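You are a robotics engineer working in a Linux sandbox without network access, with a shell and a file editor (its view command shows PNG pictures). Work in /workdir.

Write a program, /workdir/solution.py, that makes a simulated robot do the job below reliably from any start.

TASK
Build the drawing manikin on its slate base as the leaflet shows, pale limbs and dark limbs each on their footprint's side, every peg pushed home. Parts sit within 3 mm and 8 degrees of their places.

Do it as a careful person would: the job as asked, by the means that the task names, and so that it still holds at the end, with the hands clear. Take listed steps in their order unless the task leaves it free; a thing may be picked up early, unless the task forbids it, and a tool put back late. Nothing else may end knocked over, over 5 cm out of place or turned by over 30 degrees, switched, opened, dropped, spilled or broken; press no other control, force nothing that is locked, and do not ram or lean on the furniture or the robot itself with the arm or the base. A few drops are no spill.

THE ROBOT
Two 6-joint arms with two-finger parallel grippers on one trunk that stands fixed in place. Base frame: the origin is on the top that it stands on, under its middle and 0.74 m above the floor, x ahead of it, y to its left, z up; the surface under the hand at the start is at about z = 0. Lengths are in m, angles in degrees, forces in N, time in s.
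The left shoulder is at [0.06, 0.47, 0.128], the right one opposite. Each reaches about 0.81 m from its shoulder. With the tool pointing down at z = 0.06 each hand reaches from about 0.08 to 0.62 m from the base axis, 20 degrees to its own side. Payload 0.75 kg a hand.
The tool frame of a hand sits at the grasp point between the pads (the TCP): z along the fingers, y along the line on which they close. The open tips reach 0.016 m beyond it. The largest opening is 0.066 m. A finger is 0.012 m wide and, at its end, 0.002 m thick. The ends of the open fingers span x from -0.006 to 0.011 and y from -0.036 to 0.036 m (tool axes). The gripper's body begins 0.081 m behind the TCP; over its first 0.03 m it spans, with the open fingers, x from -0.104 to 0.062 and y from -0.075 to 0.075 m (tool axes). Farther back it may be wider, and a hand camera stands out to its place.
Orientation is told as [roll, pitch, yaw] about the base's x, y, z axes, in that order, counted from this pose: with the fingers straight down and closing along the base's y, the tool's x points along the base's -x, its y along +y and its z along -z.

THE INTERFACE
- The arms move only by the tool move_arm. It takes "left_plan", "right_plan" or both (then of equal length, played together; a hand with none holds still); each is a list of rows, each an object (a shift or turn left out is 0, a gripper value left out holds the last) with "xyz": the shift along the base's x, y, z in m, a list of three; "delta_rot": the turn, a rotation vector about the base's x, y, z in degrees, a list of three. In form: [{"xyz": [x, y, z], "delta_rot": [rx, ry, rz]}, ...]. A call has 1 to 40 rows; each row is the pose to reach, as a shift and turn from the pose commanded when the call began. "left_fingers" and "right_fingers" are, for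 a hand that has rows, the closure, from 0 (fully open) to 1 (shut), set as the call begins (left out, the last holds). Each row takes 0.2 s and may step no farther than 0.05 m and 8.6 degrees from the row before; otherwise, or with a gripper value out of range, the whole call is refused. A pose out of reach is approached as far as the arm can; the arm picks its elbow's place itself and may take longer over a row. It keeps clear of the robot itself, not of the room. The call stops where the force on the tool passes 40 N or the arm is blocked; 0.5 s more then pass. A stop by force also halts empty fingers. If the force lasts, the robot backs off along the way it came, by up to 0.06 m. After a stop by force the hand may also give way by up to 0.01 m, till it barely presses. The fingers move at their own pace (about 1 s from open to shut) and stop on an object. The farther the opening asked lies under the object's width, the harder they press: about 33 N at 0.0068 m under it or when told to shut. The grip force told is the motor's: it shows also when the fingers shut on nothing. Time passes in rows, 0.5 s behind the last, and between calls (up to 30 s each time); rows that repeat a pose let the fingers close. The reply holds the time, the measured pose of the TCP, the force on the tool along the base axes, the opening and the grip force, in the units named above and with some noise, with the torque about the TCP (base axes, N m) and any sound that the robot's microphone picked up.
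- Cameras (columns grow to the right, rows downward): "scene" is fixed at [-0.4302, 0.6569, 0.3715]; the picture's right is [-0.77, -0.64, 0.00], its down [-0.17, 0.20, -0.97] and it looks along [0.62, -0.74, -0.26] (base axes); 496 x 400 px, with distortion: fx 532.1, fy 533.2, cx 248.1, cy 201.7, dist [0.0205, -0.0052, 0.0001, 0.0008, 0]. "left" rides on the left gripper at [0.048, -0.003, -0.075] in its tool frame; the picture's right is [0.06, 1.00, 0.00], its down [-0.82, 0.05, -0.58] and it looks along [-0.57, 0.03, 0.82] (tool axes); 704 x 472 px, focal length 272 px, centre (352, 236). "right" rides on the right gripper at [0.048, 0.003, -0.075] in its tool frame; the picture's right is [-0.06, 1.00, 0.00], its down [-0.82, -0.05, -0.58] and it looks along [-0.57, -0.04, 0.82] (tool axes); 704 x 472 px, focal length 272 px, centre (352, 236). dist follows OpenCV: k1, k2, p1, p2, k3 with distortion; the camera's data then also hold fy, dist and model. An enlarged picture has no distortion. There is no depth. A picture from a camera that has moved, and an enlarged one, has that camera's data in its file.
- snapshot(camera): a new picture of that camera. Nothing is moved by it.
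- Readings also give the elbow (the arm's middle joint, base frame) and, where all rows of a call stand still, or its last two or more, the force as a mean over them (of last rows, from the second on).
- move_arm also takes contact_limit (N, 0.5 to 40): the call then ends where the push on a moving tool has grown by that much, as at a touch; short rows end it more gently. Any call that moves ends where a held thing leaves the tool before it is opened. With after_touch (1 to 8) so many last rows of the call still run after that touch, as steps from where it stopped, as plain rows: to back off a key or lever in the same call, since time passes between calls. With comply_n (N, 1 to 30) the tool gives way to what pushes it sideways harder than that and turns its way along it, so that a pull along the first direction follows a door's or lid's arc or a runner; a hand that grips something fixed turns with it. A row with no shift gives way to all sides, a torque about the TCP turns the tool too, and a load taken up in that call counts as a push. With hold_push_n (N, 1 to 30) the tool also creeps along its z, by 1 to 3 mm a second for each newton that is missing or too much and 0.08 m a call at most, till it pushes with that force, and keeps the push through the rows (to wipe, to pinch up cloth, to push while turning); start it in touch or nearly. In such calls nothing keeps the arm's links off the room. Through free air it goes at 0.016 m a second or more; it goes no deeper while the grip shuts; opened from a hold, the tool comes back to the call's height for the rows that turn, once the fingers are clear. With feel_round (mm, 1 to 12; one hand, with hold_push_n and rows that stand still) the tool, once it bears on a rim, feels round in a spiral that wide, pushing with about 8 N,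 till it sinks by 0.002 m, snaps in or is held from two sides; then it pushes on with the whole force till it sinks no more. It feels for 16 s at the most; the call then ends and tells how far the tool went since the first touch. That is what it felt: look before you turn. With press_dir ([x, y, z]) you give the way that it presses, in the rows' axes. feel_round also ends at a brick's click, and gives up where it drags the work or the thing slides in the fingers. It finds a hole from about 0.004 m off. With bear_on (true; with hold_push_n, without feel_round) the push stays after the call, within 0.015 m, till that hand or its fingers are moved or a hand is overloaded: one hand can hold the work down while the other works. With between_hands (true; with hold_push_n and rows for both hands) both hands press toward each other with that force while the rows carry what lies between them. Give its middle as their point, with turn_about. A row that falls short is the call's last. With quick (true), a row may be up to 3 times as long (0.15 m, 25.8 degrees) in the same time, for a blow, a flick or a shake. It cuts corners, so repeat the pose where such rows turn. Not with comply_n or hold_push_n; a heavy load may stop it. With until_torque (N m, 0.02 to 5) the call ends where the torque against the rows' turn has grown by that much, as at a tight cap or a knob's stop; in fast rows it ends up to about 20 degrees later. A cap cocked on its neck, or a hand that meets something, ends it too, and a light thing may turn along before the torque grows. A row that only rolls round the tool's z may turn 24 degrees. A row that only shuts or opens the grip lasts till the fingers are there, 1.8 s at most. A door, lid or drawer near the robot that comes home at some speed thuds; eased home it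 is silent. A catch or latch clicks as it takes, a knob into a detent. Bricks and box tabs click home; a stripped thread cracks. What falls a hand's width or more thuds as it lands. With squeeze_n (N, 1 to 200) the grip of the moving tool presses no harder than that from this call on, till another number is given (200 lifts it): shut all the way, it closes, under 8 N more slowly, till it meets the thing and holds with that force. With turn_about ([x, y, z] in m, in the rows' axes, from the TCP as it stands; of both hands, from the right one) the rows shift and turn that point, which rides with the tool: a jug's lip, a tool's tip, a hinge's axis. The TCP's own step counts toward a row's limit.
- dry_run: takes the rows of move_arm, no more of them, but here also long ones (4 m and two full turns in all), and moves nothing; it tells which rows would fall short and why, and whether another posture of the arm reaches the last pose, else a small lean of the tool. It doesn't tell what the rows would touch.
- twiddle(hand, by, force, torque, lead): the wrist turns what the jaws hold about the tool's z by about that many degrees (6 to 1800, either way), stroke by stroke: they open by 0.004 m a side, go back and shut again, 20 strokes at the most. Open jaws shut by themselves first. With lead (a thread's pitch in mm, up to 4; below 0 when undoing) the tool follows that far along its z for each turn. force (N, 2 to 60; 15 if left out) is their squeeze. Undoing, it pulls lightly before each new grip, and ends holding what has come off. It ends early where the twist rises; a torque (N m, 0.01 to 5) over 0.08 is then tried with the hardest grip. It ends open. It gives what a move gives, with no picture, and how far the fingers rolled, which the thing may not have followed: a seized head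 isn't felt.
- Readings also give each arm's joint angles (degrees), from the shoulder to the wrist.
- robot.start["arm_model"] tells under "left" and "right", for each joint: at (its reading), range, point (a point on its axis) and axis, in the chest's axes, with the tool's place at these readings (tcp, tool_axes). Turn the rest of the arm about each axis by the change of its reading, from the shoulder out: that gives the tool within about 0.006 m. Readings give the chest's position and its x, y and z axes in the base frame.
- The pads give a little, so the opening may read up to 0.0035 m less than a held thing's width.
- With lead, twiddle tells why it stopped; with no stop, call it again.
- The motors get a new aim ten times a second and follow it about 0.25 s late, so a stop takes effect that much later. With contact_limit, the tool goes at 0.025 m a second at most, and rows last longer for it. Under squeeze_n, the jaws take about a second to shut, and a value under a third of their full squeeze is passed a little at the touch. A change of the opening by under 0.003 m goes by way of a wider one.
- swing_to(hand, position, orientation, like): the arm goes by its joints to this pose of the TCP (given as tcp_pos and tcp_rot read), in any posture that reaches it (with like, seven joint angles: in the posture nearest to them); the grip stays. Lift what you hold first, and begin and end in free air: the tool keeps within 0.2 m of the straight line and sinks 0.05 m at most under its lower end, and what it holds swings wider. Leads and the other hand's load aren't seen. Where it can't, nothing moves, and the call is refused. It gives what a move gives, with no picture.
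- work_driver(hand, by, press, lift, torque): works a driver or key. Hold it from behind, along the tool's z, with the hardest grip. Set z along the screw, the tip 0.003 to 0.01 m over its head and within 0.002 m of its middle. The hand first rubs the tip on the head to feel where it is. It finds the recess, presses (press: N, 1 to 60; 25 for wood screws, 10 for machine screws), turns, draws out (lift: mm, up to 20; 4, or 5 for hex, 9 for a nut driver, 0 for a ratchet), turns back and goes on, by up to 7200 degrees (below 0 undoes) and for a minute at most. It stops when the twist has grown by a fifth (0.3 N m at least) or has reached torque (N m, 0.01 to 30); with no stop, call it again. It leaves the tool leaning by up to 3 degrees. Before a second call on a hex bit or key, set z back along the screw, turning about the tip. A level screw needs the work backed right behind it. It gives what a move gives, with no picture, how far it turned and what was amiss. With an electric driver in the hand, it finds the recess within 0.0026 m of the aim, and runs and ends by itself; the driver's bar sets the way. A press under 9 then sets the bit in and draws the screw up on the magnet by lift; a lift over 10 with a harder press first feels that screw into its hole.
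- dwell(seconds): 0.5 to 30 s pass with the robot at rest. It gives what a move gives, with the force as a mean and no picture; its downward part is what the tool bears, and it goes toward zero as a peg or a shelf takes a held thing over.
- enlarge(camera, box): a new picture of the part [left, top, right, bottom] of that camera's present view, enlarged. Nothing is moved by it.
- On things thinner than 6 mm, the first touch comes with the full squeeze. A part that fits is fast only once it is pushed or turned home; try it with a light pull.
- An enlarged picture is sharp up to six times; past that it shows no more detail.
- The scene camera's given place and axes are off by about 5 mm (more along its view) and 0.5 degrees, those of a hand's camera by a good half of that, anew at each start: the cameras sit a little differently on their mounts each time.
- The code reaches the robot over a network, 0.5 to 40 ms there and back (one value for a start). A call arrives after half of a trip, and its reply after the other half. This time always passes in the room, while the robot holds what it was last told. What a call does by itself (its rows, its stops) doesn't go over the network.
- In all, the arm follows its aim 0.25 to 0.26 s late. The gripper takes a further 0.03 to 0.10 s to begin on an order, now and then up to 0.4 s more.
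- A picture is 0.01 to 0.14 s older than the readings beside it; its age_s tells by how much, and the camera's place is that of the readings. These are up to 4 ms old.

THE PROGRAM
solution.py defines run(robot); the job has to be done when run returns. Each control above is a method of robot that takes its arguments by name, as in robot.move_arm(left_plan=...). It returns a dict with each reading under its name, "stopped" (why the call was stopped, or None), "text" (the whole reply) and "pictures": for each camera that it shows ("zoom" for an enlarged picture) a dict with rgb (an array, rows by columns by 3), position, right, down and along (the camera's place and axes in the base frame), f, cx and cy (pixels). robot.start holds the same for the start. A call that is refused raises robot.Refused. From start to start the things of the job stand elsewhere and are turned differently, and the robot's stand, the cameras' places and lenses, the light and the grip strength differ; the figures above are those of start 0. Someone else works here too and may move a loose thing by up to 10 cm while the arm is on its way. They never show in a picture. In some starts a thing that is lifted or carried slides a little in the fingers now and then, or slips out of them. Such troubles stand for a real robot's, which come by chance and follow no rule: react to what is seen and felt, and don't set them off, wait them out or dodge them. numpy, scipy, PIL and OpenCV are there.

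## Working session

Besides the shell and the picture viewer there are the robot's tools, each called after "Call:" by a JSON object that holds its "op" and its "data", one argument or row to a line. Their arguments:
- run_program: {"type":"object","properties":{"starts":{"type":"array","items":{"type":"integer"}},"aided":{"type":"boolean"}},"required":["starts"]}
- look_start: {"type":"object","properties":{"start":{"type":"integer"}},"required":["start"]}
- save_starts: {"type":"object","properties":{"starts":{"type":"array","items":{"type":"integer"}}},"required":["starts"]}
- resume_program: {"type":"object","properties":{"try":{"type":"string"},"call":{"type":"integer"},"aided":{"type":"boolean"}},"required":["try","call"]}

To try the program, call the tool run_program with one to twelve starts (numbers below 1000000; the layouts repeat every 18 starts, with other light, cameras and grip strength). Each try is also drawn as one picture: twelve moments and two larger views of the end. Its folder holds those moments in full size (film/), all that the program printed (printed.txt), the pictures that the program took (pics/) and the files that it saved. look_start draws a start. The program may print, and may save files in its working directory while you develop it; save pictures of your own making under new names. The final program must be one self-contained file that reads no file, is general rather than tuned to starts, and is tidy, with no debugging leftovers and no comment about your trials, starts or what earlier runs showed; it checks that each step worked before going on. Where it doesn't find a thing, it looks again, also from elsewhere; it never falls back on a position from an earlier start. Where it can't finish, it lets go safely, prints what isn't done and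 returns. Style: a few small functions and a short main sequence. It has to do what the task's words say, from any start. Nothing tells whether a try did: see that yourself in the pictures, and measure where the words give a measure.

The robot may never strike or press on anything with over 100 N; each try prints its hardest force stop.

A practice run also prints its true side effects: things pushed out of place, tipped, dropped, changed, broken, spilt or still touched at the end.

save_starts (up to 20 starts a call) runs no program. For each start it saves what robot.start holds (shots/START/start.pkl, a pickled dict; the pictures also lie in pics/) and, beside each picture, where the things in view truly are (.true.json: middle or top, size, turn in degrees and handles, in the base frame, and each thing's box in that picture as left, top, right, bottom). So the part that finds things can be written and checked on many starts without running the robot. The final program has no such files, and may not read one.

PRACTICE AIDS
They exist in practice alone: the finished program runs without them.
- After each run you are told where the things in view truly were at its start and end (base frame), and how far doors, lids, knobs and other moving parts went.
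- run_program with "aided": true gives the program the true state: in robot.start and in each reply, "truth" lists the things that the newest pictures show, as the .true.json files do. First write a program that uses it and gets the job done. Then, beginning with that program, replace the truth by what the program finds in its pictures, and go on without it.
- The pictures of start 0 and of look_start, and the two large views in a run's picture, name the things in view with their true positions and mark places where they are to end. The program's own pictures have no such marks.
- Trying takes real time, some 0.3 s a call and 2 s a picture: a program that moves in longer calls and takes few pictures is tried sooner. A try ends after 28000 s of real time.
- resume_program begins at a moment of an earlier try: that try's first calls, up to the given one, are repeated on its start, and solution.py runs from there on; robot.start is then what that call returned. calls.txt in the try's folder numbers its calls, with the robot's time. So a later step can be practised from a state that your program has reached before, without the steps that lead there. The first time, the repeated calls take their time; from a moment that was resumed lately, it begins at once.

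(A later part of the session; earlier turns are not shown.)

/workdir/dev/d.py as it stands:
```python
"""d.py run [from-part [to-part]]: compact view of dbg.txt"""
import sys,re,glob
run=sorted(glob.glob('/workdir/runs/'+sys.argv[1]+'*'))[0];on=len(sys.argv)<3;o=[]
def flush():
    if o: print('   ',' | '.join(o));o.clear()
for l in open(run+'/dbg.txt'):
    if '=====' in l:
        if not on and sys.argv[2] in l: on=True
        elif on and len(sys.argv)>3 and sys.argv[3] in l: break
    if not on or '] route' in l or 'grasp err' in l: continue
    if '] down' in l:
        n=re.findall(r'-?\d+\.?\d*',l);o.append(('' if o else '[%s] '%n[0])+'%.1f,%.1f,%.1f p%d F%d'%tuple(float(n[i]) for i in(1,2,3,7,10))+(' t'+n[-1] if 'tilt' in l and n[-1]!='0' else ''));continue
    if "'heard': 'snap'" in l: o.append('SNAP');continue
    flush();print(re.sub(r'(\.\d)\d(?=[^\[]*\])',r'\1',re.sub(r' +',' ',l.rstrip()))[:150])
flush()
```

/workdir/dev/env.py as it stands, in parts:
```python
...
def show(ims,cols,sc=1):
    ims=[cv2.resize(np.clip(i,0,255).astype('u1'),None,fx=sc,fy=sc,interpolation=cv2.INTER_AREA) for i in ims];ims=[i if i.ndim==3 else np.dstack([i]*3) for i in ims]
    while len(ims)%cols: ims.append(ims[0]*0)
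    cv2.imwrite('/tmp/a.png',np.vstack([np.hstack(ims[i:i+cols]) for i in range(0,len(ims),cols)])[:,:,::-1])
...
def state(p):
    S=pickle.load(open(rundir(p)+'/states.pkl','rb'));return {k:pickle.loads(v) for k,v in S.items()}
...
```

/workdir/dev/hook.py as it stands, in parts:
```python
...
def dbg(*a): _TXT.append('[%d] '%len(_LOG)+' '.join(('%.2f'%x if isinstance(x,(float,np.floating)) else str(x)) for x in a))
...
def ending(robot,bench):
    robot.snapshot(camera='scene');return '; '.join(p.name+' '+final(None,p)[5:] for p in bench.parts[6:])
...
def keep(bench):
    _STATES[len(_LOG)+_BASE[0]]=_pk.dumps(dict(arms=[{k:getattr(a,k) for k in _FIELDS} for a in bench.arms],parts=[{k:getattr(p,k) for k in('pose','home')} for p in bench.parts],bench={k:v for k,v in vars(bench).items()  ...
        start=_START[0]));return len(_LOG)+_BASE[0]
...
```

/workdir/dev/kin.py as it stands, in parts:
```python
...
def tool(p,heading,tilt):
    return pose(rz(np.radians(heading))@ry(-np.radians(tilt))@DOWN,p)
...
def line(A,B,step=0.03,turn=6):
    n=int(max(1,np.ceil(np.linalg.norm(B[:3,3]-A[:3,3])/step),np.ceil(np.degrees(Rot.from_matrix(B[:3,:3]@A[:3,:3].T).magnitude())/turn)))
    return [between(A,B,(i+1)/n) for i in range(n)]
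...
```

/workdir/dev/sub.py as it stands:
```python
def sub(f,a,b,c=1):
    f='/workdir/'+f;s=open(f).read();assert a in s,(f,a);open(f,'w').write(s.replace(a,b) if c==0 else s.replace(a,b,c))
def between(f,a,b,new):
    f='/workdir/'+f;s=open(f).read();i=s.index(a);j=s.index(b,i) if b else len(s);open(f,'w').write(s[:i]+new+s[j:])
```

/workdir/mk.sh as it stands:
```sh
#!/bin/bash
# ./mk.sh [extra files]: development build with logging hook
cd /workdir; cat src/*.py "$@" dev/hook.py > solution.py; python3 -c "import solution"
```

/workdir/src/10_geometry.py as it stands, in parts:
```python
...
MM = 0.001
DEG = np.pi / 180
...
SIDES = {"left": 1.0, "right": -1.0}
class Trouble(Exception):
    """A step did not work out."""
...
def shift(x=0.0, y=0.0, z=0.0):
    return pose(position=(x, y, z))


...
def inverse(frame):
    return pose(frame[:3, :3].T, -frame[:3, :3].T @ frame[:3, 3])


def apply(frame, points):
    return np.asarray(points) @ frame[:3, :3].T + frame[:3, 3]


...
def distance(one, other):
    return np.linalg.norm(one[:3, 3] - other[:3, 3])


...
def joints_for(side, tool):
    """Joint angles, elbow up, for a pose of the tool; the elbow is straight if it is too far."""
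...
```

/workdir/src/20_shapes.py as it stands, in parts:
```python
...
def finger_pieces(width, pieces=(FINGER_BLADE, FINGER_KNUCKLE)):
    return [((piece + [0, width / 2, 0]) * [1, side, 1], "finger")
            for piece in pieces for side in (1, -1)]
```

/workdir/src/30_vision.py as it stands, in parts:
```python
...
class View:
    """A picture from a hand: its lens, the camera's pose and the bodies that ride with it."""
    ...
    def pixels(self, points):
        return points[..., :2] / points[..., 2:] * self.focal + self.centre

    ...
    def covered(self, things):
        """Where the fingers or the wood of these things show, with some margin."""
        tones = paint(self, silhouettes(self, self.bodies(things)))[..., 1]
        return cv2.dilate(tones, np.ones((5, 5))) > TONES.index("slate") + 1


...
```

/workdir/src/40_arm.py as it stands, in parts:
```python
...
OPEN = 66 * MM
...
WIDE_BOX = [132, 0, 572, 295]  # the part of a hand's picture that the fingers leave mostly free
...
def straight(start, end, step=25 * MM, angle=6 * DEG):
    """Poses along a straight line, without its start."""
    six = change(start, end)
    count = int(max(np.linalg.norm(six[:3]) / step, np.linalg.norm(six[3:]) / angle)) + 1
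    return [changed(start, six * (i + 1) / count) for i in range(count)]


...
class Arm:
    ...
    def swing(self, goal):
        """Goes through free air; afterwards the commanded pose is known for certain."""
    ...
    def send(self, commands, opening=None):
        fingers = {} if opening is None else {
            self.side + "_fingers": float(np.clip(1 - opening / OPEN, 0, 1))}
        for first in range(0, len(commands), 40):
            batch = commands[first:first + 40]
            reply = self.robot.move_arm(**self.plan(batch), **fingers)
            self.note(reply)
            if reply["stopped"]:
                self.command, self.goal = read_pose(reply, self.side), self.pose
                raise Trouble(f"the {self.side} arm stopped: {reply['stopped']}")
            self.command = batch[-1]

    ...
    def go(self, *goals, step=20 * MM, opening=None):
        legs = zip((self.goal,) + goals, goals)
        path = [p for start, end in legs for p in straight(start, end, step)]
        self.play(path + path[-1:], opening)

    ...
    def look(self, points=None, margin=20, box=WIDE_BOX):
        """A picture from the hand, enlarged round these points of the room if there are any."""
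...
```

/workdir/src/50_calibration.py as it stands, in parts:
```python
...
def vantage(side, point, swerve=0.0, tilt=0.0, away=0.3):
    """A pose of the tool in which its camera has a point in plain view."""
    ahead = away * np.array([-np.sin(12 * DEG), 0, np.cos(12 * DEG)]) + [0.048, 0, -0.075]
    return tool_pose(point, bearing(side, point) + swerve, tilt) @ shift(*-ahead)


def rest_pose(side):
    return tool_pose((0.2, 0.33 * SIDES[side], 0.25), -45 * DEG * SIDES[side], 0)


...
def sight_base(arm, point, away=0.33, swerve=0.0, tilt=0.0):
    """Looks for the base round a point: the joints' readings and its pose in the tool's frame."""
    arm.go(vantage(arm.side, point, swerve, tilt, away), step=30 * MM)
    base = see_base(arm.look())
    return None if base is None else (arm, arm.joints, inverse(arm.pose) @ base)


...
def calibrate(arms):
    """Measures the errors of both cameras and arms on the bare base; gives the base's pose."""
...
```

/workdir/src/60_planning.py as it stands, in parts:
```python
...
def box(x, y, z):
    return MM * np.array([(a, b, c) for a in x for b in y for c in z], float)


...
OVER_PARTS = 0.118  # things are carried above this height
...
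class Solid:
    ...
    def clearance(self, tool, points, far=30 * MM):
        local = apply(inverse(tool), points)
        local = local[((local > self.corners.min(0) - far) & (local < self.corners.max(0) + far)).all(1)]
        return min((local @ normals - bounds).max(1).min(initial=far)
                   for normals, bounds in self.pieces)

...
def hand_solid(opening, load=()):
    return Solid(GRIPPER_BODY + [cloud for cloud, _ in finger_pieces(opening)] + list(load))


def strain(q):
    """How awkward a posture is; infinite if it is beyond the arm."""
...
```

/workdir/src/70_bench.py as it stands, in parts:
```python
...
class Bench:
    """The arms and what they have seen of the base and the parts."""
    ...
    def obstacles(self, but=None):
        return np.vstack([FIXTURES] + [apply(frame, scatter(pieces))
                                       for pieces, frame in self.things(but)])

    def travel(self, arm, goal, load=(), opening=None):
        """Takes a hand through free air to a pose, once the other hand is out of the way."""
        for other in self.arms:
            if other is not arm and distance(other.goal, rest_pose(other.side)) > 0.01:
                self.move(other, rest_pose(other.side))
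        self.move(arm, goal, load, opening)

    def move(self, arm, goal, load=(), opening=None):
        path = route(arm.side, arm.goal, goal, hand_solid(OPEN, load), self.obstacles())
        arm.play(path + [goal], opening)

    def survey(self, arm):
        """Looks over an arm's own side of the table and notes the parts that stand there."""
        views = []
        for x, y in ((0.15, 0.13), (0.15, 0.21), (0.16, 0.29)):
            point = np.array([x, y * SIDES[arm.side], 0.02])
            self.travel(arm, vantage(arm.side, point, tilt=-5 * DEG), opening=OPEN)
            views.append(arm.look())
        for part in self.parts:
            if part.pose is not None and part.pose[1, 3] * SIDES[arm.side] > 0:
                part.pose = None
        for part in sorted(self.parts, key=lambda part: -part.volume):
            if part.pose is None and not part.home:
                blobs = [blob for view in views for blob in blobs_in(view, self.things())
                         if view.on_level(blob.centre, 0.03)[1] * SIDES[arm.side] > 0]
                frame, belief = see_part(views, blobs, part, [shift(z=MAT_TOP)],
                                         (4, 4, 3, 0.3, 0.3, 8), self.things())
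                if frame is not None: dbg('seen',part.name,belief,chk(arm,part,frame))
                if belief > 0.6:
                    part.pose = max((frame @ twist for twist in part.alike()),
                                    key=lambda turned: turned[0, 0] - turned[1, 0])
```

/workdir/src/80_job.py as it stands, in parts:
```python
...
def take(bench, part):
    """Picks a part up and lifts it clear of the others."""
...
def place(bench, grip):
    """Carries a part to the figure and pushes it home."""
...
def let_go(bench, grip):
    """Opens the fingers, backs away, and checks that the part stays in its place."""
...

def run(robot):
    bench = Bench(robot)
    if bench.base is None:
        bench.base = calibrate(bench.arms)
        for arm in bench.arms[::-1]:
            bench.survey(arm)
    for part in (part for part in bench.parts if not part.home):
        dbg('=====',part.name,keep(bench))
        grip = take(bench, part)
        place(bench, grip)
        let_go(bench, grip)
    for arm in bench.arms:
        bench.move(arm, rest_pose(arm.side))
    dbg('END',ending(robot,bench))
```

```bash
cd /workdir && python3 dev/d.py 028_start6 | cut -c1-170 | grep -v "^down" | head -150
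```

```text
[6] mount [-1.7 2.9 -2.8 0.0 0.3 -0.2] 0.92
[8] offsets [199.5 35.2] [-80.8 -0. -0.4 -0.5 -4.4 -0.9 -0.0 0. 0. 0. 0. 0. 0. ] 0.15
[10] offsets [201.1 35.9] [-79.2 0. -0.3 -0.5 -4.3 -1.1 -1.4 0. 0. 0. 0. 0. 0. ] 0.33
[12] offsets [201.5 35.3] [-78.6 0. -0.2 -0.8 -4.3 -1.0 -2.0 0. 0. 0. 0. 0. 0. ] 0.47
[14] offsets [202.4 37.2] [-77.9 -0. -0.4 -0.4 -4.1 -1.1 -2.7 0. 0. 0. 0. 0. 0. ] 0.86
[16] offsets [202.6 37.2] [-77.8 -0. -0.4 -0.4 -4.1 -1.1 -2.7 0. 0. 0. 0. 0. 0. ] 0.88
[18] offsets [202.6 37.5] [-77.9 -0. -0.4 -0.4 -4.1 -1.1 -2.7 0. 0. 0. 0. 0. 0. ] 0.90
[23] mount [-1.2 -0.4 -1.3 0.0 -0.2 -0.0] 0.93
[25] offsets [200.4 36.8] [-78.2 -0.2 -0.5 -0.4 -4.1 -1.1 -2.6 1.9 -0.2 0.2 -2.8 -1.0 -1.5] 0.92
[27] offsets [208.1 39.8] [-77.2 0.7 -0.5 -0.3 -4.1 -1.1 -2.6 0.9 0.3 -0.4 -2.9 -1.2 -3.5] 0.93
[29] offsets [208.8 40.1] [-77.1 0.8 -0.5 -0.3 -4.1 -1.1 -2.6 0.8 0.2 -0.2 -3.0 -1.4 -3.6] 0.93
[31] offsets [208.7 40.4] [-77.2 0.8 -0.6 -0.2 -4.1 -1.1 -2.5 0.9 0.0 0.1 -3.0 -1.6 -3.5] 0.95
[33] offsets [208.8 40.5] [-77.2 0.8 -0.6 -0.2 -4.1 -1.1 -2.5 0.9 -0.0 0.2 -3.0 -1.6 -3.5] 0.95
[35] offsets [209.0 40.9] [-77.2 0.9 -0.6 -0.2 -4.1 -1.1 -2.4 0.9 0.0 0.0 -3.0 -1.6 -3.5] 0.97
[42] seen chest 0.94 vs truth [ 4.7 -4.1 0.5 -0. -0. 0.2] tilt 0
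[42] seen pelvis 0.25 vs truth [-138.7 -644. -0.7 0. 0. -119.1] tilt 0
[42] seen pale thigh 0.48 vs truth [-170.8 -518.2 0.3 0. 0. 79.5] tilt 0
[42] seen dark thigh 0.85 vs truth [ 4.3 -3.9 0.3 0.1 -0.1 91.9] tilt 0
[42] seen head 0.91 vs truth [ 4.4 -3.6 0.1 -0. -0. 89.9] tilt 0
[42] seen dark shin 0.84 vs truth [ 4.4 -3. -0.1 0.1 -0.1 89.9] tilt 0
[42] seen dark upper arm 0.88 vs truth [ 4.2 -4.2 -0.6 -0. 0. 0.1] tilt 0
[42] seen dark foot 0.91 vs truth [ 4.3 -3.7 0.4 -0. -0. 0.2] tilt 0
[42] seen dark forearm 0.84 vs truth [ 4.3 -3.1 0.2 0.1 -0.1 90.3] tilt 0
[42] seen dark hand 0.81 vs truth [ 4.1 -3.9 -0.5 0. 0.1 0.3] tilt 0
[49] seen pelvis 0.92 vs truth [ 5. -4. 1.9 0.1 0. -180. ] tilt 0
[49] seen pale thigh 0.91 vs truth [ 4.8 -3.5 1.1 -0. -0.2 79.2] tilt 0
[49] seen pale shin 0.91 vs truth [ 4.2 -3.4 0.8 0.2 -0. 77.5] tilt 0
[49] seen pale upper arm 0.91 vs truth [ 4.4 -3.6 -0.2 0. 0. 0.1] tilt 0
[49] seen pale foot 0.88 vs truth [ 5.5 -3.1 0. 0.1 -0. -0.1] tilt 0
[49] seen pale forearm 0.90 vs truth [ 4.4 -4. 0.5 -0.1 -0.2 78.4] tilt 0
[49] seen pale hand 0.89 vs truth [ 5.3 -3.2 0.9 0. -0.1 0.6] tilt 0
[49] seen neck 0.75 vs truth [ 5.1 -3.6 0.3 -0. 0. 78.6] tilt 0
[49] ===== pale foot 49
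[49] costs [(0.0, 10), (0.1, 5), (0.1, 10), (0.1, 10)]
[50] grip left 10.00 [-89.9 -6.4 136.8 3.2 39.9 -14.1 ] [-70.0 16.6 102.7 -1.6 50.7 8.1]
[52] locate [ 0.1 1.1 0.6 0.2 -0.1 0.3] 0.91 0.99 vs truth [ 5.6 -1.9 0.7 0.3 -0.2 0.2] tilt 0
[54] locate [ 0.4 -0.1 -0.4 -0.2 -0.2 0. ] 0.89 0.99 vs truth [ 6. -2.1 0.2 0.1 -0.5 0.2] tilt 0
[57] width 15.40 17.00
[60] figure [ 0.0 -0.5 0.3 0.1 -0.1 0.0] 0.87
[60] held [ 0.1 -0.0 0.0 0.5 -0.3 -0.2] 0.79
[62] figure [ 0.0 0.2 0.1 -0.1 -0.1 0.0] 0.80
[62] held [ 0.1 -0. -0.1 -0.0 -0.3 0.1] 0.77
    [63] -0.7,0.2,15.5 p0 F5 | 0.2,-0.2,11.2 p0 F4 | -0.1,0.8,9.3 p0 F2 | 0.1,-0.4,8.8 p0 F4 | 0.4,0.0,7.6 p1 F4 | -0.5,0.9,4.7 p1 F3 | SNAP | -0.1,0.6,0.9 p1 F10
[73] check [-0.1 0.5 1.3 -0.1 -0.1 0.0] 0.94 0.64 TRUE [ 0.4 0.4 -0.2 0. ] tilt 0
[74] ===== dark foot 74
[74] costs [(0.1, 10), (0.2, 10), (0.3, 5), (0.3, 15)]
[75] grip right 10.00 [ 92.7 -0.8 130.2 -3.3 40.9 14.8] [ 71.5 30.6 79.6 3.9 60.3 -22.9]
[78] locate [ 0.4 0.3 0.7 0.0 -0. -0.0] 0.81 0.96 vs truth [ 4.8 -3.4 1.2 0. -0. 0.1] tilt 0
[80] locate [ 0.0 0.7 -0.5 0.0 -0.0 0.1] 0.76 0.95 vs truth [ 4.8 -2.6 0.6 0. -0. 0.3] tilt 0
[83] width 15.00 17.00
[86] figure [-0.6 0.8 0.5 -0.1 0.0 -0.0] 0.85
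[86] held [-0.2 -0.0 0.2 0.0 -0.1 -0.1] 0.83
[88] figure [ 0.0 0.0 0.2 -0.2 -0.0 -0.0] 0.81
[88] held [ 0.0 -0.0 -0.0 0.1 -0.0 -0.1] 0.78
    [89] -0.4,-0.6,13.3 p0 F0 | -0.1,0.7,10.9 p0 F2 | -0.5,-1.2,7.5 p0 F6 | -0.5,-1.0,7.5 p0 F2 | 0.7,-0.0,5.1 p1 F0 | 1.0,0.1,1.7 p1 F5 | SNAP | 1.0,0.3,0.1 p1 F5
[99] check [-0.1 -0.2 -0.1 -0.3 0.0 0.0] 0.82 0.70 TRUE [ 0.2 -0.2 -0.2 0. ] tilt 0
[100] ===== pale shin 100
[100] costs [(0.3, 20), (0.3, 25), (0.5, 20), (0.5, 20)]
[101] grip left 25.00 [-59.7 -28.7 155.2 -0.6 28.5 1.2] [-72.5 5.4 112.6 6.9 37.1 -14.9]
[104] locate [ 0.6 0.3 -0.8 0.0 -0.3 0.0] 0.89 0.99 vs truth [ 4.8 -3.1 0. 0.1 -0.3 32.6] tilt 0
[106] locate [ 0.5 0.2 -0.1 0.1 0.0 -0.0] 0.90 0.99 vs truth [ 5.3 -2.8 -0.1 0.3 -0.3 32.5] tilt 0
[108] width 20.30 22.00
[111] figure [-0.3 -0.1 0.3 0.2 -0.1 0.2] 0.84
[111] held [-1.1 0.1 0.4 -0.5 0.3 0.2] 0.88
[113] figure [ 0.1 0.0 -0.0 0.0 -0.0 -0.0] 0.78
[113] held [ 0.4 -0.0 -0.1 0.0 -0.1 0.1] 0.87
    [114] -0.4,1.2,15.6 p0 F0 | 0.8,1.7,13.1 p0 F4 | -1.6,-1.1,10.7 p0 F0 | 0.4,0.3,9.6 p0 F3 | 0.2,0.6,8.1 p0 F5 | 0.0,-0.0,5.4 p0 F5 | 0.1,-0.2,2.7 p0 F5 | 0.0,-0.6,1.0
[127] check [-0.6 0.9 0.3 0.1 0.0 -0.5] 0.82 0.88 TRUE [ 0.5 -0.3 -0.2 -2. ] tilt 0
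[128] ===== dark shin 128
[128] costs [(0.9, 20), (1.1, 20), (1.2, 20), (1.2, 25)]
[129] grip right 20.00 [ 62.8 -14.1 142.7 7.7 31.9 -17.9] [ 68.7 23.5 84.6 13.4 55.4 -40.2]
[132] locate [ 0.0 -0.2 0.3 -0.3 0.1 0.2] 0.74 0.88 vs truth [ 4.5 -3.2 0.2 -0.2 0.2 45.1] tilt 0
[134] locate [ 0.2 0.5 0.1 -0.1 0.0 0.1 ] 0.77 0.97 vs truth [ 4.8 -2.6 0.3 -0.3 0.3 45.2] tilt 0
[136] width 20.30 22.00
[139] figure [-0.1 -0.4 0.7 0.0 0.0 -0.1] 0.83
[139] held [-0.3 -0.0 0.4 0.0 -0.4 -0.1] 0.79
[141] figure [ 0. 0.1 -0.0 -0.0 -0.1 -0.0] 0.79
[141] held [ 0.6 0.0 -0.3 -0.2 -0.2 -0.1] 0.75
    [142] 1.4,0.6,17.0 p0 F0 | 1.1,1.1,13.2 p0 F4 | 0.3,-1.1,11.7 p0 F-1 | 0.6,0.3,9.4 p0 F0 | 0.9,-0.1,6.8 p0 F2 | 0.9,-0.4,4.6 p0 F4 | 1.0,0.1,2.0 p0 F5 | 0.9,0.1,0.7 p
[154] check [ 0.2 -0.6 0.5 -0. -0.1 0.0] 0.85 0.74 TRUE [ 0.5 0.1 -0.2 14. ] tilt 0
[155] ===== pale thigh 155
[155] costs [(0.5, 20), (0.5, 20), (0.6, 25), (0.6, 25)]
[156] grip left 20.00 [-53.5 -10.7 138.6 -2.9 32.2 7.5] [-72.2 3.2 98.5 4.1 58.4 -11.5]
[159] locate [-0.1 0.1 0.5 -0.0 -0.2 -0.4] 0.89 0.98 vs truth [ 4.7 -3.3 1.7 -0. -0.4 33.7] tilt 0
[161] locate [ 0.6 0.1 -1.1 0.1 0.0 0.2] 0.91 0.98 vs truth [ 5.3 -3.2 0.5 0.1 -0.4 34. ] tilt 0
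[164] width 25.40 27.50
[167] figure [-1.0 -0.4 0.2 0.1 -0.2 -0.0] 0.77
[167] held [-1.5 -0.0 -0.1 1.5 0.0 -0.4] 0.88
[169] figure [-0.0 0.3 0.3 0. 0.0 0.1] 0.77
[169] held [-0.0 0.0 -0.2 0.1 0.4 0.1] 0.88
    [170] 0.9,0.2,17.9 p0 F3 | -0.9,-0.2,15.7 p0 F3 | -0.5,0.9,11.4 p0 F4 | -0.1,0.2,9.2 p0 F2 | -0.2,0.4,7.6 p0 F3 | 0.2,-0.8,4.5 p0 F4 | 0.3,-0.4,2.2 p0 F3 | 1.1,-1.2,0
[182] check [-0.0 0.0 0.1 0.3 0.1 0.2] 0.78 0.89 TRUE [ 0.5 -0.3 0.8 -3. ] tilt 0
[183] ===== dark thigh 183
[183] costs [(0.8, 20), (0.9, 20), (0.9, 25), (1.0, 20)]
[184] grip right 20.00 [ 59.1 -0.6 127.5 10.6 34.3 -25.5] [ 68.8 20.4 74.5 11.6 68.3 -36.7]
[187] locate [ 0.2 -0.9 -0.3 -0.3 0.1 0.4] 0.70 0.93 vs truth [ 4.5 -3.9 -0.1 -0.2 0.2 47.3] tilt 0
[189] locate [-0.1 0.8 0.2 0.2 0.0 -0.3] 0.74 0.93 vs truth [ 4.4 -3. 0.1 0.1 0.1 47. ] tilt 0
[192] width 25.30 27.50
[195] figure [ 0.5 -0.9 1.2 0.0 0.0 0.0] 0.80
[195] held [-0.5 0.3 -0.0 0.3 0.0 -0.5] 0.75
[197] figure [ 0.1 -0.1 -0.0 0.1 0.0 -0.0] 0.81
[197] held [-0.2 -0.2 0.1 -0.3 0.4 0.1] 0.78
    [198] 1.2,0.8,17.6 p0 F4 | 1.2,1.1,13.9 p0 F3 | -0.1,0.2,12.4 p0 F3 | -0.8,-0.0,9.8 p0 F1 | -0.7,0.9,9.8 p0 F9 | -0.5,0.7,9.8 p1 F10 | -0.1,0.0,8.8 p2 F9 | 0.7,-2.6,4
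[210] check [-0.0 0.0 -1.0 -1.0 -0.3 -0.0] 0.83 0.79 TRUE [ 0.5 0.1 0.8 13. ] tilt 0
[211] ===== pelvis 211
[211] costs [(2.6, 5), (2.6, 5), (3.2, 10), (3.2, 10)]
[212] grip left 5.00 [-39.0 -22.2 152.7 -4.3 45.6 41.8] [-70.6 16.4 68.8 -0.6 89.9 6.5]
[215] locate [ 0.5 -0.2 -0.3 0.1 -0.2 -0.0] 0.89 0.99 vs truth [ 5.5 -4.3 1.6 0.2 -0.3 -0. ] tilt 0
[217] locate [ 0.4 0.4 -0.6 -0.0 -0.1 0.1] 0.87 0.99 vs truth [ 5.9 -3.9 0.9 0.2 -0.4 0.1] tilt 0
[219] width 34.20 35.50
[222] figure [-1.1 -0.1 1.9 0.1 -0.3 -0.0] 0.78
[222] held [ 0.0 -0.0 0.3 0.0 0.2 -0.0] 0.87
[224] figure [-0.1 -0.2 -0.7 0.0 0.0 0.0] 0.79
[224] held [-0.0 0.0 0.0 -0.0 0.0 0.0] 0.90
    [225] -0.2,0.6,15.4 p0 F3 | 0.6,1.1,10.9 p0 F4 | 0.6,-0.1,8.2 p0 F5 | 0.4,0.0,5.4 p0 F4 | 0.2,0.8,2.7 p0 F5 | -0.1,-0.5,-0.1 p0 F3 | 0.2,0.4,-0.6 p0 F5 | 0.4,-0.5,-0.
[235] figure [-0.0 -0.1 -0.2 0.0 -0. 0.0] 0.86
[235] held [-0. 0. -0.0 0.0 0.4 0.0] 0.90
[235] gap [ 0.0 -0.5 -0.4] TRUE [ 1. -0.2 0.8 0. ] tilt 0
[238] check [-0.0 -0.2 0.1 0.5 0.1 -0.1] 0.82 0.86 TRUE [ 1. -0.2 0.8 0. ] tilt 0
[239] ===== chest 239
[239] costs [(3.0, 35), (3.0, 35), (3.9, 40), (3.9, 40)]
[240] grip right 35.00 [ 34.5 8.2 123.2 19.2 79.1 -154.4] [ 66.5 15.2 63.6 20.6 72.3 -37.6]
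[243] locate [ 0.4 -0.6 -0.0 0.0 -0. -0.0] 0.91 0.99 vs truth [ 5.2 -3.8 0.5 0. -0. 0.1] tilt 0
[245] locate [-0.1 -0.0 -0.1 0.0 -0.1 -0.0] 0.89 0.99 vs truth [ 5. -3.8 0.3 0. -0.1 0. ] tilt 0
[249] width 36.20 38.00
[252] figure [ 0.7 -1.1 1.5 -0.0 -0.0 0.0] 0.87
[252] carrier [ 0.0 -0.0 0.0 -0.0 -0.0 0.0] 0.87
[252] held [ 0.2 0.0 -0.1 1.3 -0.3 -1.0] 0.83
[254] figure [-0.0 0.1 -0.1 -0.0 0.0 -0.1 ] 0.90
[254] carrier [ 0.0 0.0 0.0 -0.0 -0. -0.0] 0.90
[254] held [ 0.0 -0.0 -0.0 0.1 0.2 -0.0] 0.83
    [255] 1.0,-0.5,15.7 p0 F10 t1 | 0.8,-0.1,11.8 p0 F9 | 0.7,-0.3,9.8 p0 F9 | 0.0,-0.2,8.8 p0 F9 | -0.6,-0.1,2.5 p0 F7 | -0.2,0.3,0.5 p0 F8 t1 | -0.7,0.3,0.3 p0 F-4 t1 |
[266] check [ 0.0 -0.0 -0.4 -0.0 -0.1 -0.0] 0.72 0.87 TRUE [0. 0. 0.8 0. ] tilt 0
[267] ===== neck 267
[267] costs [(3.2, 25), (3.4, 25), (3.4, 30), (3.5, 25)]
[283] grip left 40.00 [-122.2 3.4 139.7 17.7 74.3 -163.4] [-74.3 -5.9 85.2 8.7 61.4 -13.5]
[286] locate [-0.3 0.8 -1.5 0.1 -0.0 -0.2] 0.83 0.99 vs truth [ 4.8 -2.8 -1.2 0.1 -0.1 33.3] tilt 0
[288] locate [ 0.6 0.1 0.2 -0. -0.0 0.5] 0.87 0.99 vs truth [ 5.5 -2.6 -0.9 0.1 -0.1 33.9] tilt 0
[291] width 16.50 18.00
[294] figure [-2.8 0.1 -0.1 0.0 -0.1 0.0] 0.89
[294] held [-1.2 0.0 0.5 0.1 -0.1 -0.0] 0.83
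[296] figure [-0.0 0.4 0.0 -0.0 -0.1 0. ] 0.85
[296] held [-0.0 -0.0 0.0 -0.0 -0.1 -0.0] 0.87
    [297] 0.1,0.0,12.4 p0 F7 | -0.2,-0.8,9.4 p0 F7 | -0.1,0.3,7.4 p0 F2 | 0.4,-0.2,3.0 p0 F6 | 1.1,0.3,1.3 p0 F7 | 0.2,-0.9,1.4 p0 F8 | SNAP | 0.8,-0.4,0.1 p1 F12
[307] check [-0.0 -0.0 0.3 -0.0 -0.0 -1.0] 0.84 0.84 TRUE [ 0. 0. 0.8 -93. ] tilt 0
[308] ===== head 308
[308] costs [(2.8, 40), (2.8, 40), (2.8, 40), (2.9, 40)]
[309] grip right 40.00 [ 60.8 -0.9 141.7 29.0 71.9 -151.4] [74.5 11.8 57.0 -1.4 71.0 1.6]
[312] locate [ 0.7 -0.2 0. 0.0 -0.1 0.3 ] 0.84 0.98 vs truth [ 5.1 -2.8 0.1 -0. -0.2 45.2] tilt 0
[314] locate [-0.2 0.1 0.3 0.1 0.0 0.2] 0.84 0.89 vs truth [ 4.9 -2.6 0.4 0.1 -0.2 45.5] tilt 0
```

```bash
cd /workdir && python3 dev/d.py 028_start6 head | cut -c1-230 | grep -v "costs\|locate\|figure\|width"; for r in runs/028_start*; do echo $r; python3 - <<E
import re,numpy as np
part=''
for l in open('$r/dbg.txt'):
    if '=====' in l: part=l.split('=====')[1].strip()
    if '] held' in l:
        n=np.array(re.findall(r'-?\d+\.?\d*',l),float)
        if np.abs(n[1:4]).max()>1.8 or np.abs(n[4:7]).max()>2 or n[7]<0.62: print('  ',part,l.strip())
    if 'NOTE' in l and 'snap' not in l: print('  ',part,l.strip()[:200])
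E
done
```

```text
[308] ===== head 308
[309] grip right 40.00 [ 60.8 -0.9 141.7 29.0 71.9 -151.4] [74.5 11.8 57.0 -1.4 71.0 1.6]
[320] held [ 0.5 -0.1 -0.4 2.3 -1.0 -1.8] 0.86
[322] held [ 0.1 -0.0 -0.1 0.1 -0.5 -0.0] 0.86
    [323] -0.2,0.8,10.9 p0 F14 | 0.1,-0.3,9.5 p0 F14 | 0.4,-0.4,8.5 p0 F-3 | 0.9,0.8,7.0 p0 F6 | -1.4,-1.2,7.2 p0 F15 t1 | -0.7,-0.3,6.8 p1 F-6 | 0.5,-0.3,6.7 p2 F-4 | 0.3,0.5,5.1 p3 F18 | 0.0,-0.6,5.1 p3 F14 | 0.2,-0.4,4.7 p4 F10
[339] check [ 0.0 0.0 0.2 -1.1 0.7 0.5] 0.91 0.87 TRUE [ 0. 0. 0.9 -135. ] tilt 2
[340] ===== pale upper arm 340
[341] grip left 20.00 [-77.3 -19.1 154.2 -0.4 24.9 0.9] [-68.8 -1.7 78.2 -2.8 83.5 8.0]
[351] held [ 0.0 -0.0 0.3 0.0 0.3 -0.3] 0.88
[353] held [-0.1 0.0 0.1 -0.0 -0.3 0.0] 0.87
    [354] 0.4,-0.2,19.1 p0 F5 | -0.3,0.7,15.5 p0 F8 | -0.6,0.3,14.0 p0 F8 | -0.5,0.5,13.9 p0 F-1 | 0.0,-0.4,10.2 p1 F-7 | -0.0,0.1,5.0 p1 F6 | -0.1,0.6,-0.1 p1 F7 | -0.1,0.3,-0.1 p0 F8 | 0.2,-0.4,-0.2 p0 F2 | 0.0,-0.4,-0.4 p0 F9
[365] held [-0.0 0.0 0.1 -0. -0.2 -0.1 ] 0.85
[365] gap [-0.2 0.5 -0.4] TRUE [-0.1 -0.5 0. 0. ] tilt 1
[368] check [-0.2 0.6 0.7 -0.1 -0.3 0.0] 0.86 0.86 TRUE [ 0.8 -0.7 0. 0. ] tilt 1
[369] ===== dark upper arm 369
[370] grip right 30.00 [ 74.7 -13.4 153.6 35.9 13.0 -48.5] [ 64.0 10.9 64.9 18.4 79.8 -38.2]
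[382] held [ 0.0 0.0 0.0 0.1 0.2 -0.2] 0.78
[384] held [-0.0 0.0 0.0 0.5 0.0 -0.4] 0.76
    [385] -0.8,0.4,23.0 p0 F4 | -0.7,-0.8,20.0 p0 F10 | -0.5,-0.7,18.1 p0 F10 | 0.0,-0.3,16.7 p0 F9 | 0.3,0.4,15.6 p0 F11 | 0.4,-0.1,14.2 p0 F10 | 0.5,0.1,14.1 p0 F10 | 0.8,-0.4,13.8 p1 F1 | 0.5,0.0,7.9 p2 F0 | 0.6,-1.0,3.1 p2 F11
[401] held [ 0.0 0.0 0.0 0.3 -0.0 -0.2] 0.79
[401] gap [ 0.2 -1.6 -0.2] TRUE [ 1.9 -0.9 0. 0. ] tilt 1
[404] check [-0.6 1.4 -0.9 1.2 0.2 -0.1] 0.84 0.74 TRUE [ 0.9 -0.7 0. 0. ] tilt 1
[405] ===== pale forearm 405
[406] grip left 25.00 [-58.0 -9.3 145.9 -31.3 24.8 58.1 ] [-71.5 -14.1 88.9 4.1 80.5 -9.2]
[417] carrier [-0.0 0.0 0.0 -0.0 -0.0 0.0] 0.83
[417] held [-0.9 -0.0 0.4 -0.9 0.2 0.5] 0.89
[419] carrier [ 0.0 -0.0 -0.1 -0.1 0.0 -0.1] 0.86
[419] held [ 0.0 -0.0 -0.1 0.0 -0.2 0.0] 0.89
    [420] -0.3,-0.1,12.3 p0 F6 | -0.9,0.5,9.4 p0 F7 | 0.1,0.1,6.7 p0 F7 | 0.6,0.2,2.1 p0 F7 | 0.1,-0.8,-1.6 p0 F9
[426] carrier [ 0.2 -0.3 -0.5 -0.0 -0.0 -0.0] 0.82
[426] held [-0.1 0.0 0.1 -0.0 -0.2 0.0] 0.87
[426] gap [ 0.8 -0.6 -1.3] TRUE [-0.3 0.9 -1.7 26. ] tilt 0
[429] check [ 0.4 -0.2 -1.2 -0.7 0.0 -0.2] 0.81 0.87 TRUE [-0.3 0.9 -0.7 27. ] tilt 1
[430] ===== dark forearm 430
[431] grip right 20.00 [ 71.8 -0.7 134.5 2.8 26.2 -5.8 ] [70.0 7.8 62.3 -4.4 90.0 11.4]
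[442] carrier [ 0.0 0.2 -0.7 0.7 0.0 0.0] 0.80
[442] held [ 0.1 0.0 -0.0 0.3 0.1 -0.0] 0.90
[444] carrier [ 0.1 0.1 -0.6 0.9 0.0 -0. ] 0.83
[444] held [ 0.1 0.0 -0. -0.0 0.2 -0.0] 0.87
    [445] -1.6,0.4,15.9 p0 F12 | 0.7,-0.6,15.8 p0 F10 | -1.9,-0.6,14.2 p1 F0 | -0.8,0.2,12.5 p1 F10 | 0.5,-0.4,9.6 p1 F9 | 0.9,0.1,6.2 p1 F10 | 1.1,0.4,2.1 p1 F10 | 0.3,0.4,-0.8 p1 F11
[454] carrier [ 0.5 0.8 -1.4 0.2 0.0 -0.2] 0.84
[454] held [-0.2 0. 0.0 0.0 -0.3 0.1] 0.87
[454] gap [ 0.3 0.3 -0.8] TRUE [ 0.3 -0.9 -0.7 -29. ] tilt 1
[457] check [ 0.1 0.2 -1.6 0.8 0.1 -0.7] 0.77 0.86 TRUE [ 0.3 -0.9 -0.7 -29. ] tilt 1
[458] ===== pale hand 458
[459] grip left 25.00 [-101.1 -26.4 160.1 23.8 25.0 -43.4] [-66.3 -9.9 73.0 -4.8 92.5 10.2]
[469] carrier [-0.1 0.3 -0.4 -0.2 -0.1 -0. ] 0.82
[469] held [-0.6 0.0 0.3 0.3 -0.1 -0.4] 0.87
[471] carrier [-0.1 0.4 0.0 -0.0 -0.2 -0. ] 0.82
[471] held [ 0.1 -0.0 -0.0 0.1 0.0 -0.1] 0.82
    [472] 0.8,-0.7,16.6 p0 F10 | -0.1,0.3,13.4 p0 F9 | 0.2,0.1,11.4 p0 F9 | 0.9,0.7,9.7 p0 F9 | -0.7,0.9,7.5 p0 F9 | 0.2,0.5,4.7 p0 F9 | 0.3,0.1,0.5 p0 F9 | -0.1,0.4,-1.8 p0 F10
[481] carrier [-0.2 -0.1 -1.2 -0.0 -0.6 0. ] 0.85
[481] held [ 0.3 -0.0 0.1 0.2 0.0 -0.4] 0.77
[481] gap [ 0.0 -0.4 -1.6] TRUE [-1.8 0.7 -1.5 0. ] tilt 1
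[484] check [-0.0 0.2 -0.4 0.0 -0.2 -0.5] 0.84 0.75 TRUE [-1.8 0.7 -0.5 0. ] tilt 1
[485] ===== dark hand 485
[486] grip left 45.00 [-90.8 48.5 62.7 1.9 23.7 -2.6] [-70.4 12.9 53.3 -4.9 68.6 6.7]
[498] carrier [-0.0 -0.0 -0.0 0.1 -0.0 0. ] 0.77
[498] held [-0.8 0.0 0.3 0.4 -0.2 -0.8] 0.86
[500] carrier [ 0.0 -0.2 -0.1 0.4 0.0 0. ] 0.75
[500] held [-0.1 0.0 0.2 -0.1 0.0 -0.3] 0.82
    [501] 0.1,-0.0,11.1 p0 F5 | -0.1,-0.3,7.1 p0 F13 | 0.2,0.5,3.4 p0 F11 | 0.0,0.6,0.2 p0 F12 | -0.1,0.3,-0.6 p0 F13 | 0.9,-0.2,-1.0 p0 F-2 t1
[508] carrier [ 0.0 -0.0 0.0 0.0 0.0 0. ] 0.83
[508] held [-0.1 0.0 0.1 -0.2 0.2 -0.4 ] 0.76
[508] gap [-0.0 0.1 0.1] TRUE [-0.2 -0.2 -1.5 0. ] tilt 1
[511] check [ 0.2 -1.0 0.3 -0. 0.2 0.1] 0.80 0.84 TRUE [ 0.8 -0.5 -0.5 0. ] tilt 1
[515] END pelvis [0. 0. 0.8 0. ] tilt 0; chest [0. 0. 0.8 0. ] tilt 0; neck [ 0. 0. 0.8 -93. ] tilt 0; head [ 0.2 1. 0.9 -135. ] tilt 1; pale upper ar
[515] real 1009.33 cpu 99.31
runs/028_start0
runs/028_start10
   neck 285 [297] held [-1.95  0.06  0.53  0.09 -0.06 -0.13] 0.80
runs/028_start11
runs/028_start12
runs/028_start13
runs/028_start5
runs/028_start6
   head 308 [320] held [ 0.5  -0.16 -0.46  2.32 -1.08 -1.86] 0.86
runs/028_start7
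   dark foot 72 [84] held [-1.85  0.02  0.01  0.01 -0.36  0.03] 0.83
   dark shin 127 [139] held [-1.49  0.07  0.24 -2.35 -1.03  0.8 ] 0.76
```

```bash
cd /workdir && grep -h "seen head" runs/028_start{0,10,13}/dbg.txt; python3 dev/ov.py 028_start0 3 0.6 p38 p40 p42 && cp /tmp/a.png /tmp/b.png && python3 dev/ov.py 028_start13 3 0.6 p38 p40 p42 && python3 -c "
import cv2,numpy as np
cv2.imwrite('/tmp/c.png',np.vstack([cv2.imread('/tmp/b.png'),cv2.imread('/tmp/a.png')]))"
```

```text
[49] seen head 0.44 
[49] seen head 0.39 
[49] seen head 0.36 vs truth [175.2 574.4   1.9   0.    0.   84.3] tilt 0
```

View /tmp/c.png

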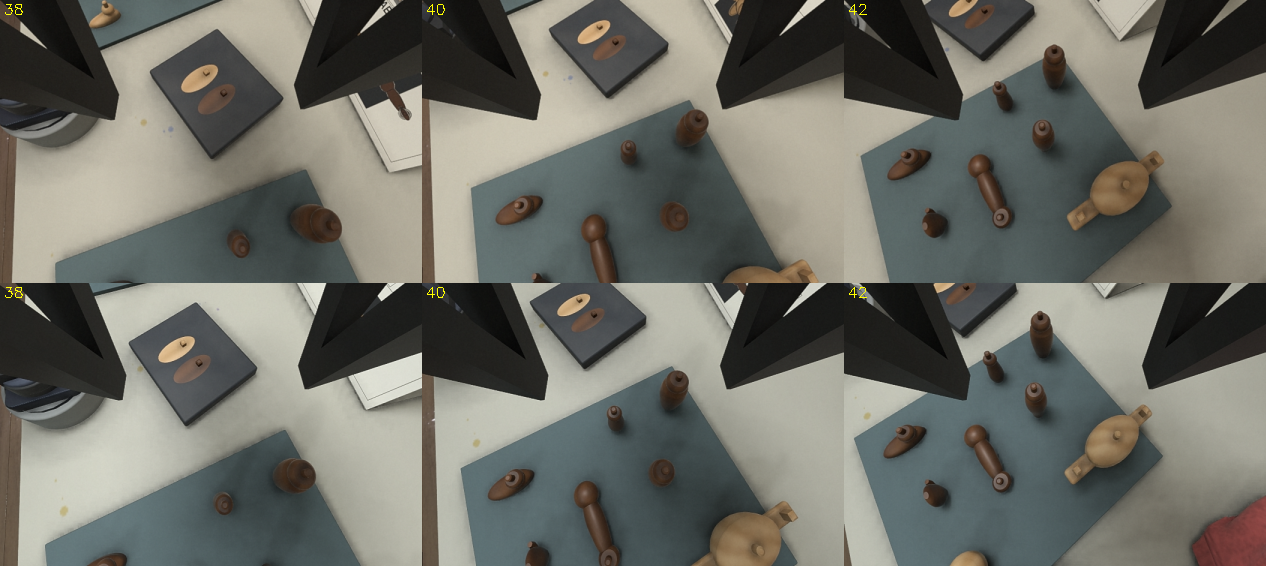

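```bash
cd /workdir && cat > dev/cover.py <<'E'
exec(open('/workdir/dev/env.py').read())
S=state('028_start6');S=S[min(S)];a=S['arms'][1];lens=View(dict(S['start']['pictures']['right'],rgb=np.zeros((472,704,3),'u1')))
def cover(tool,box=WIDE_BOX):
    X,Y=np.meshgrid(np.arange(-0.1,0.6,0.002),np.arange(-0.6,0.3,0.002));P=np.dstack([X,Y,0*X+0.03]).reshape(-1,3)
    c=apply(inverse(tool@a['mount']),P);px=lens.pixels(c)
    ok=(c[:,2]>0)&(px[:,0]>box[0]+12)&(px[:,0]<box[2]-12)&(px[:,1]>box[1]+12)&(px[:,1]<box[3]-12)
    lens.camera=tool@a['mount'];lens.riders=[(finger_pieces(OPEN),inverse(a['mount']))]
    cov=cv2.dilate(lens.covered([]).astype('u1'),np.ones((15,15)));pi=np.clip(px,0,[703,471]).astype(int)
    d=P-lens.camera[:3,3];ok&=d[:,2]/np.linalg.norm(d,axis=1)<-0.4
    return (ok&(cov[pi[:,1],pi[:,0]]==0)).reshape(X.shape)
ims=[]
def img(m):
    im=np.dstack([m]*3).astype('u1').copy();P=lambda x,y:(int((x+.1)/.002),int((y+.6)/.002))
    cv2.circle(im,P(.06,-.47),50,(255,0,0));cv2.circle(im,P(0,0),26,(255,0,0));cv2.line(im,P(-.05,-.6),P(-.05,.3),(255,0,0));cv2.line(im,P(.33,-.33),P(.33,.27),(0,255,0));cv2.rectangle(im,P(.0,-.36),P(.3,-.12),(0,128,255))
    return im
tot=0
for x,y,sw,t,aw in eval(sys.argv[1]):
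    T=vantage('right',np.array([x,-y,.02]),sw*DEG,t*DEG,aw);q=joints_for('right',T);print((x,y,sw,t,aw),T[:3,3],q/DEG,strain(q));m=cover(T);tot=tot+m;ims.append(img(m*120))
show(ims+[img(np.minimum(tot*60,255))],4,0.8)
E
python3 dev/cover.py "[(.15,.13,0,-5,.3),(.15,.21,0,-5,.3),(.16,.29,0,-5,.3),(.08,.30,0,-20,.3),(.16,.33,0,-20,.3),(.26,.3,0,-10,.33),(.05,.15,0,-10,.33)]"
```

```text
(0.15, 0.13, 0, -5, 0.3) [ 0.15 -0.13  0.24] [75.17  2.8  84.68 -0.   97.52  0.  ] 3.6816726632626014e-35
(0.15, 0.21, 0, -5, 0.3) [ 0.15 -0.21  0.24] [ 70.91 -11.73 100.96  -0.    95.78  -0.  ] 1.1799614612772519e-32
(0.16, 0.29, 0, -5, 0.3) [ 0.16 -0.29  0.24] [ 60.95 -24.78 112.38   0.    97.4    0.  ] 6.956728778181551e-35
(0.08, 0.3, 0, -20, 0.3) [ 0.09 -0.24  0.23] [ 83.29 -11.01 104.06  -0.   106.96  -0.  ] 0.18445368607665769
(0.16, 0.33, 0, -20, 0.3) [ 0.2  -0.28  0.23] [ 54.46 -10.85 103.89   0.   106.96  -0.  ] 0.18451763248662867
(0.26, 0.3, 0, -10, 0.33) [ 0.28 -0.29  0.27] [ 40.36  -7.19  91.2   -0.   105.98   0.  ] 0.11903505383721893
(0.05, 0.15, 0, -10, 0.33) [ 0.05 -0.13  0.27] [ 91.79   4.02  78.07   0.   107.91   0.  ] 0.261884945212485
```

View /tmp/a.png

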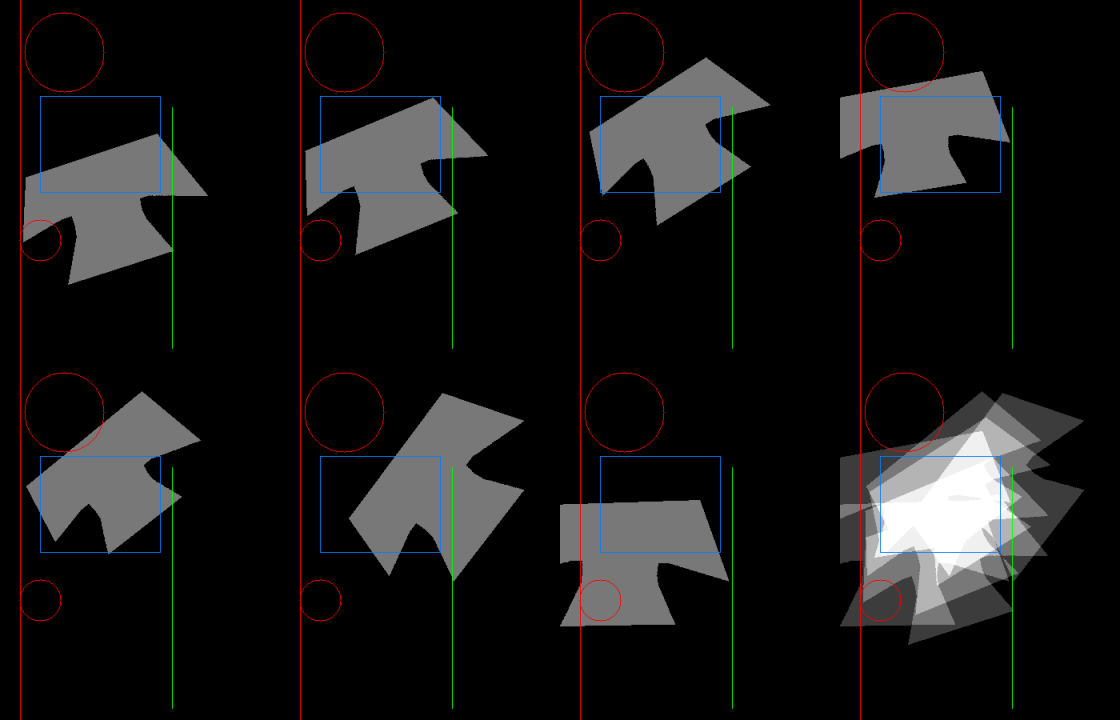

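```bash
cd /workdir
python3 - <<'E'
exec(open('dev/sub.py').read())
sub('src/40_arm.py','''        for first in range(0, len(commands), 40):
''','''        commands = [row for start, end in zip([self.command] + commands, commands)
                    for row in straight(start, end, 48 * MM, 8.3 * DEG)]
        for first in range(0, len(commands), 40):
''')
sub('src/70_bench.py','''        for x, y in ((0.15, 0.13), (0.15, 0.21), (0.16, 0.29)):
            point = np.array([x, y * SIDES[arm.side], 0.02])
            self.travel(arm, vantage(arm.side, point, tilt=-5 * DEG), opening=OPEN)
            views.append(arm.look())
''','''        for x, y, tilt in ((0.08, 0.3, -20), (0.15, 0.15, -5), (0.16, 0.25, -5), (0.19, 0.32, -18)):
            goal = vantage(arm.side, np.array([x, y * SIDES[arm.side], 0.02]), tilt=tilt * DEG)
            if hand_solid(OPEN).clearance(goal, self.obstacles()) > 25 * MM:
                self.travel(arm, goal, opening=OPEN)
                views.append(arm.look())
''')
sub('src/70_bench.py','''    def survey(self, arm):''','''    def withdraw(self, arm):
        """Backs a hand out into free air and takes it to its rest."""
        back = shift(z=10 * MM) @ arm.pose @ shift(z=-50 * MM)
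        if distance(arm.goal, rest_pose(arm.side)) > 0.01:
            arm.go(back, shift(z=max(0, OVER_PARTS + 20 * MM - back[2, 3])) @ back, step=12 * MM)
            self.move(arm, rest_pose(arm.side))
        arm.swing(rest_pose(arm.side))

    def survey(self, arm):''')
sub('src/50_calibration.py','''    arm.go(vantage(arm.side, point, swerve, tilt, away), step=30 * MM)
''','''    arm.goal = arm.pose
    arm.go(vantage(arm.side, point, swerve, tilt, away), step=30 * MM)
''')
between('src/80_job.py','def run(robot):',None,'''def build_on(bench, part):
    for _ in range(3):
        try:
            for arm in bench.arms:
                if part.pose is None:
                    bench.survey(arm)
            if part.pose is None:
                bench.arms[0].robot.snapshot(camera='scene')
                break
            grip = take(bench, part)
            place(bench, grip)
            let_go(bench, grip)
            return
        except Trouble as trouble:
            print(trouble)
            dbg('TROUBLE',trouble)
            bench.arms[0].robot.snapshot(camera='scene')
            if any(5*MM<arm.width and arm.reply[arm.side+'_grip_force']>10 for arm in bench.arms): break
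            for arm in bench.arms:
                bench.withdraw(arm)
    raise Trouble(f"the {part.name} is not built on")


def run(robot):
    bench = Bench(robot)
    if bench.base is None:
        bench.base = calibrate(bench.arms)
        for arm in bench.arms[::-1]:
            bench.survey(arm)
    try:
        for part in (part for part in bench.parts if not part.home):
            dbg('=====',part.name,keep(bench))
            build_on(bench, part)
    except Trouble as trouble:
        print(trouble)
        return
    for arm in bench.arms:
        bench.move(arm, rest_pose(arm.side))
    dbg('END',ending(robot,bench))
''')
E
./mk.sh
```

```text
(no output)
```

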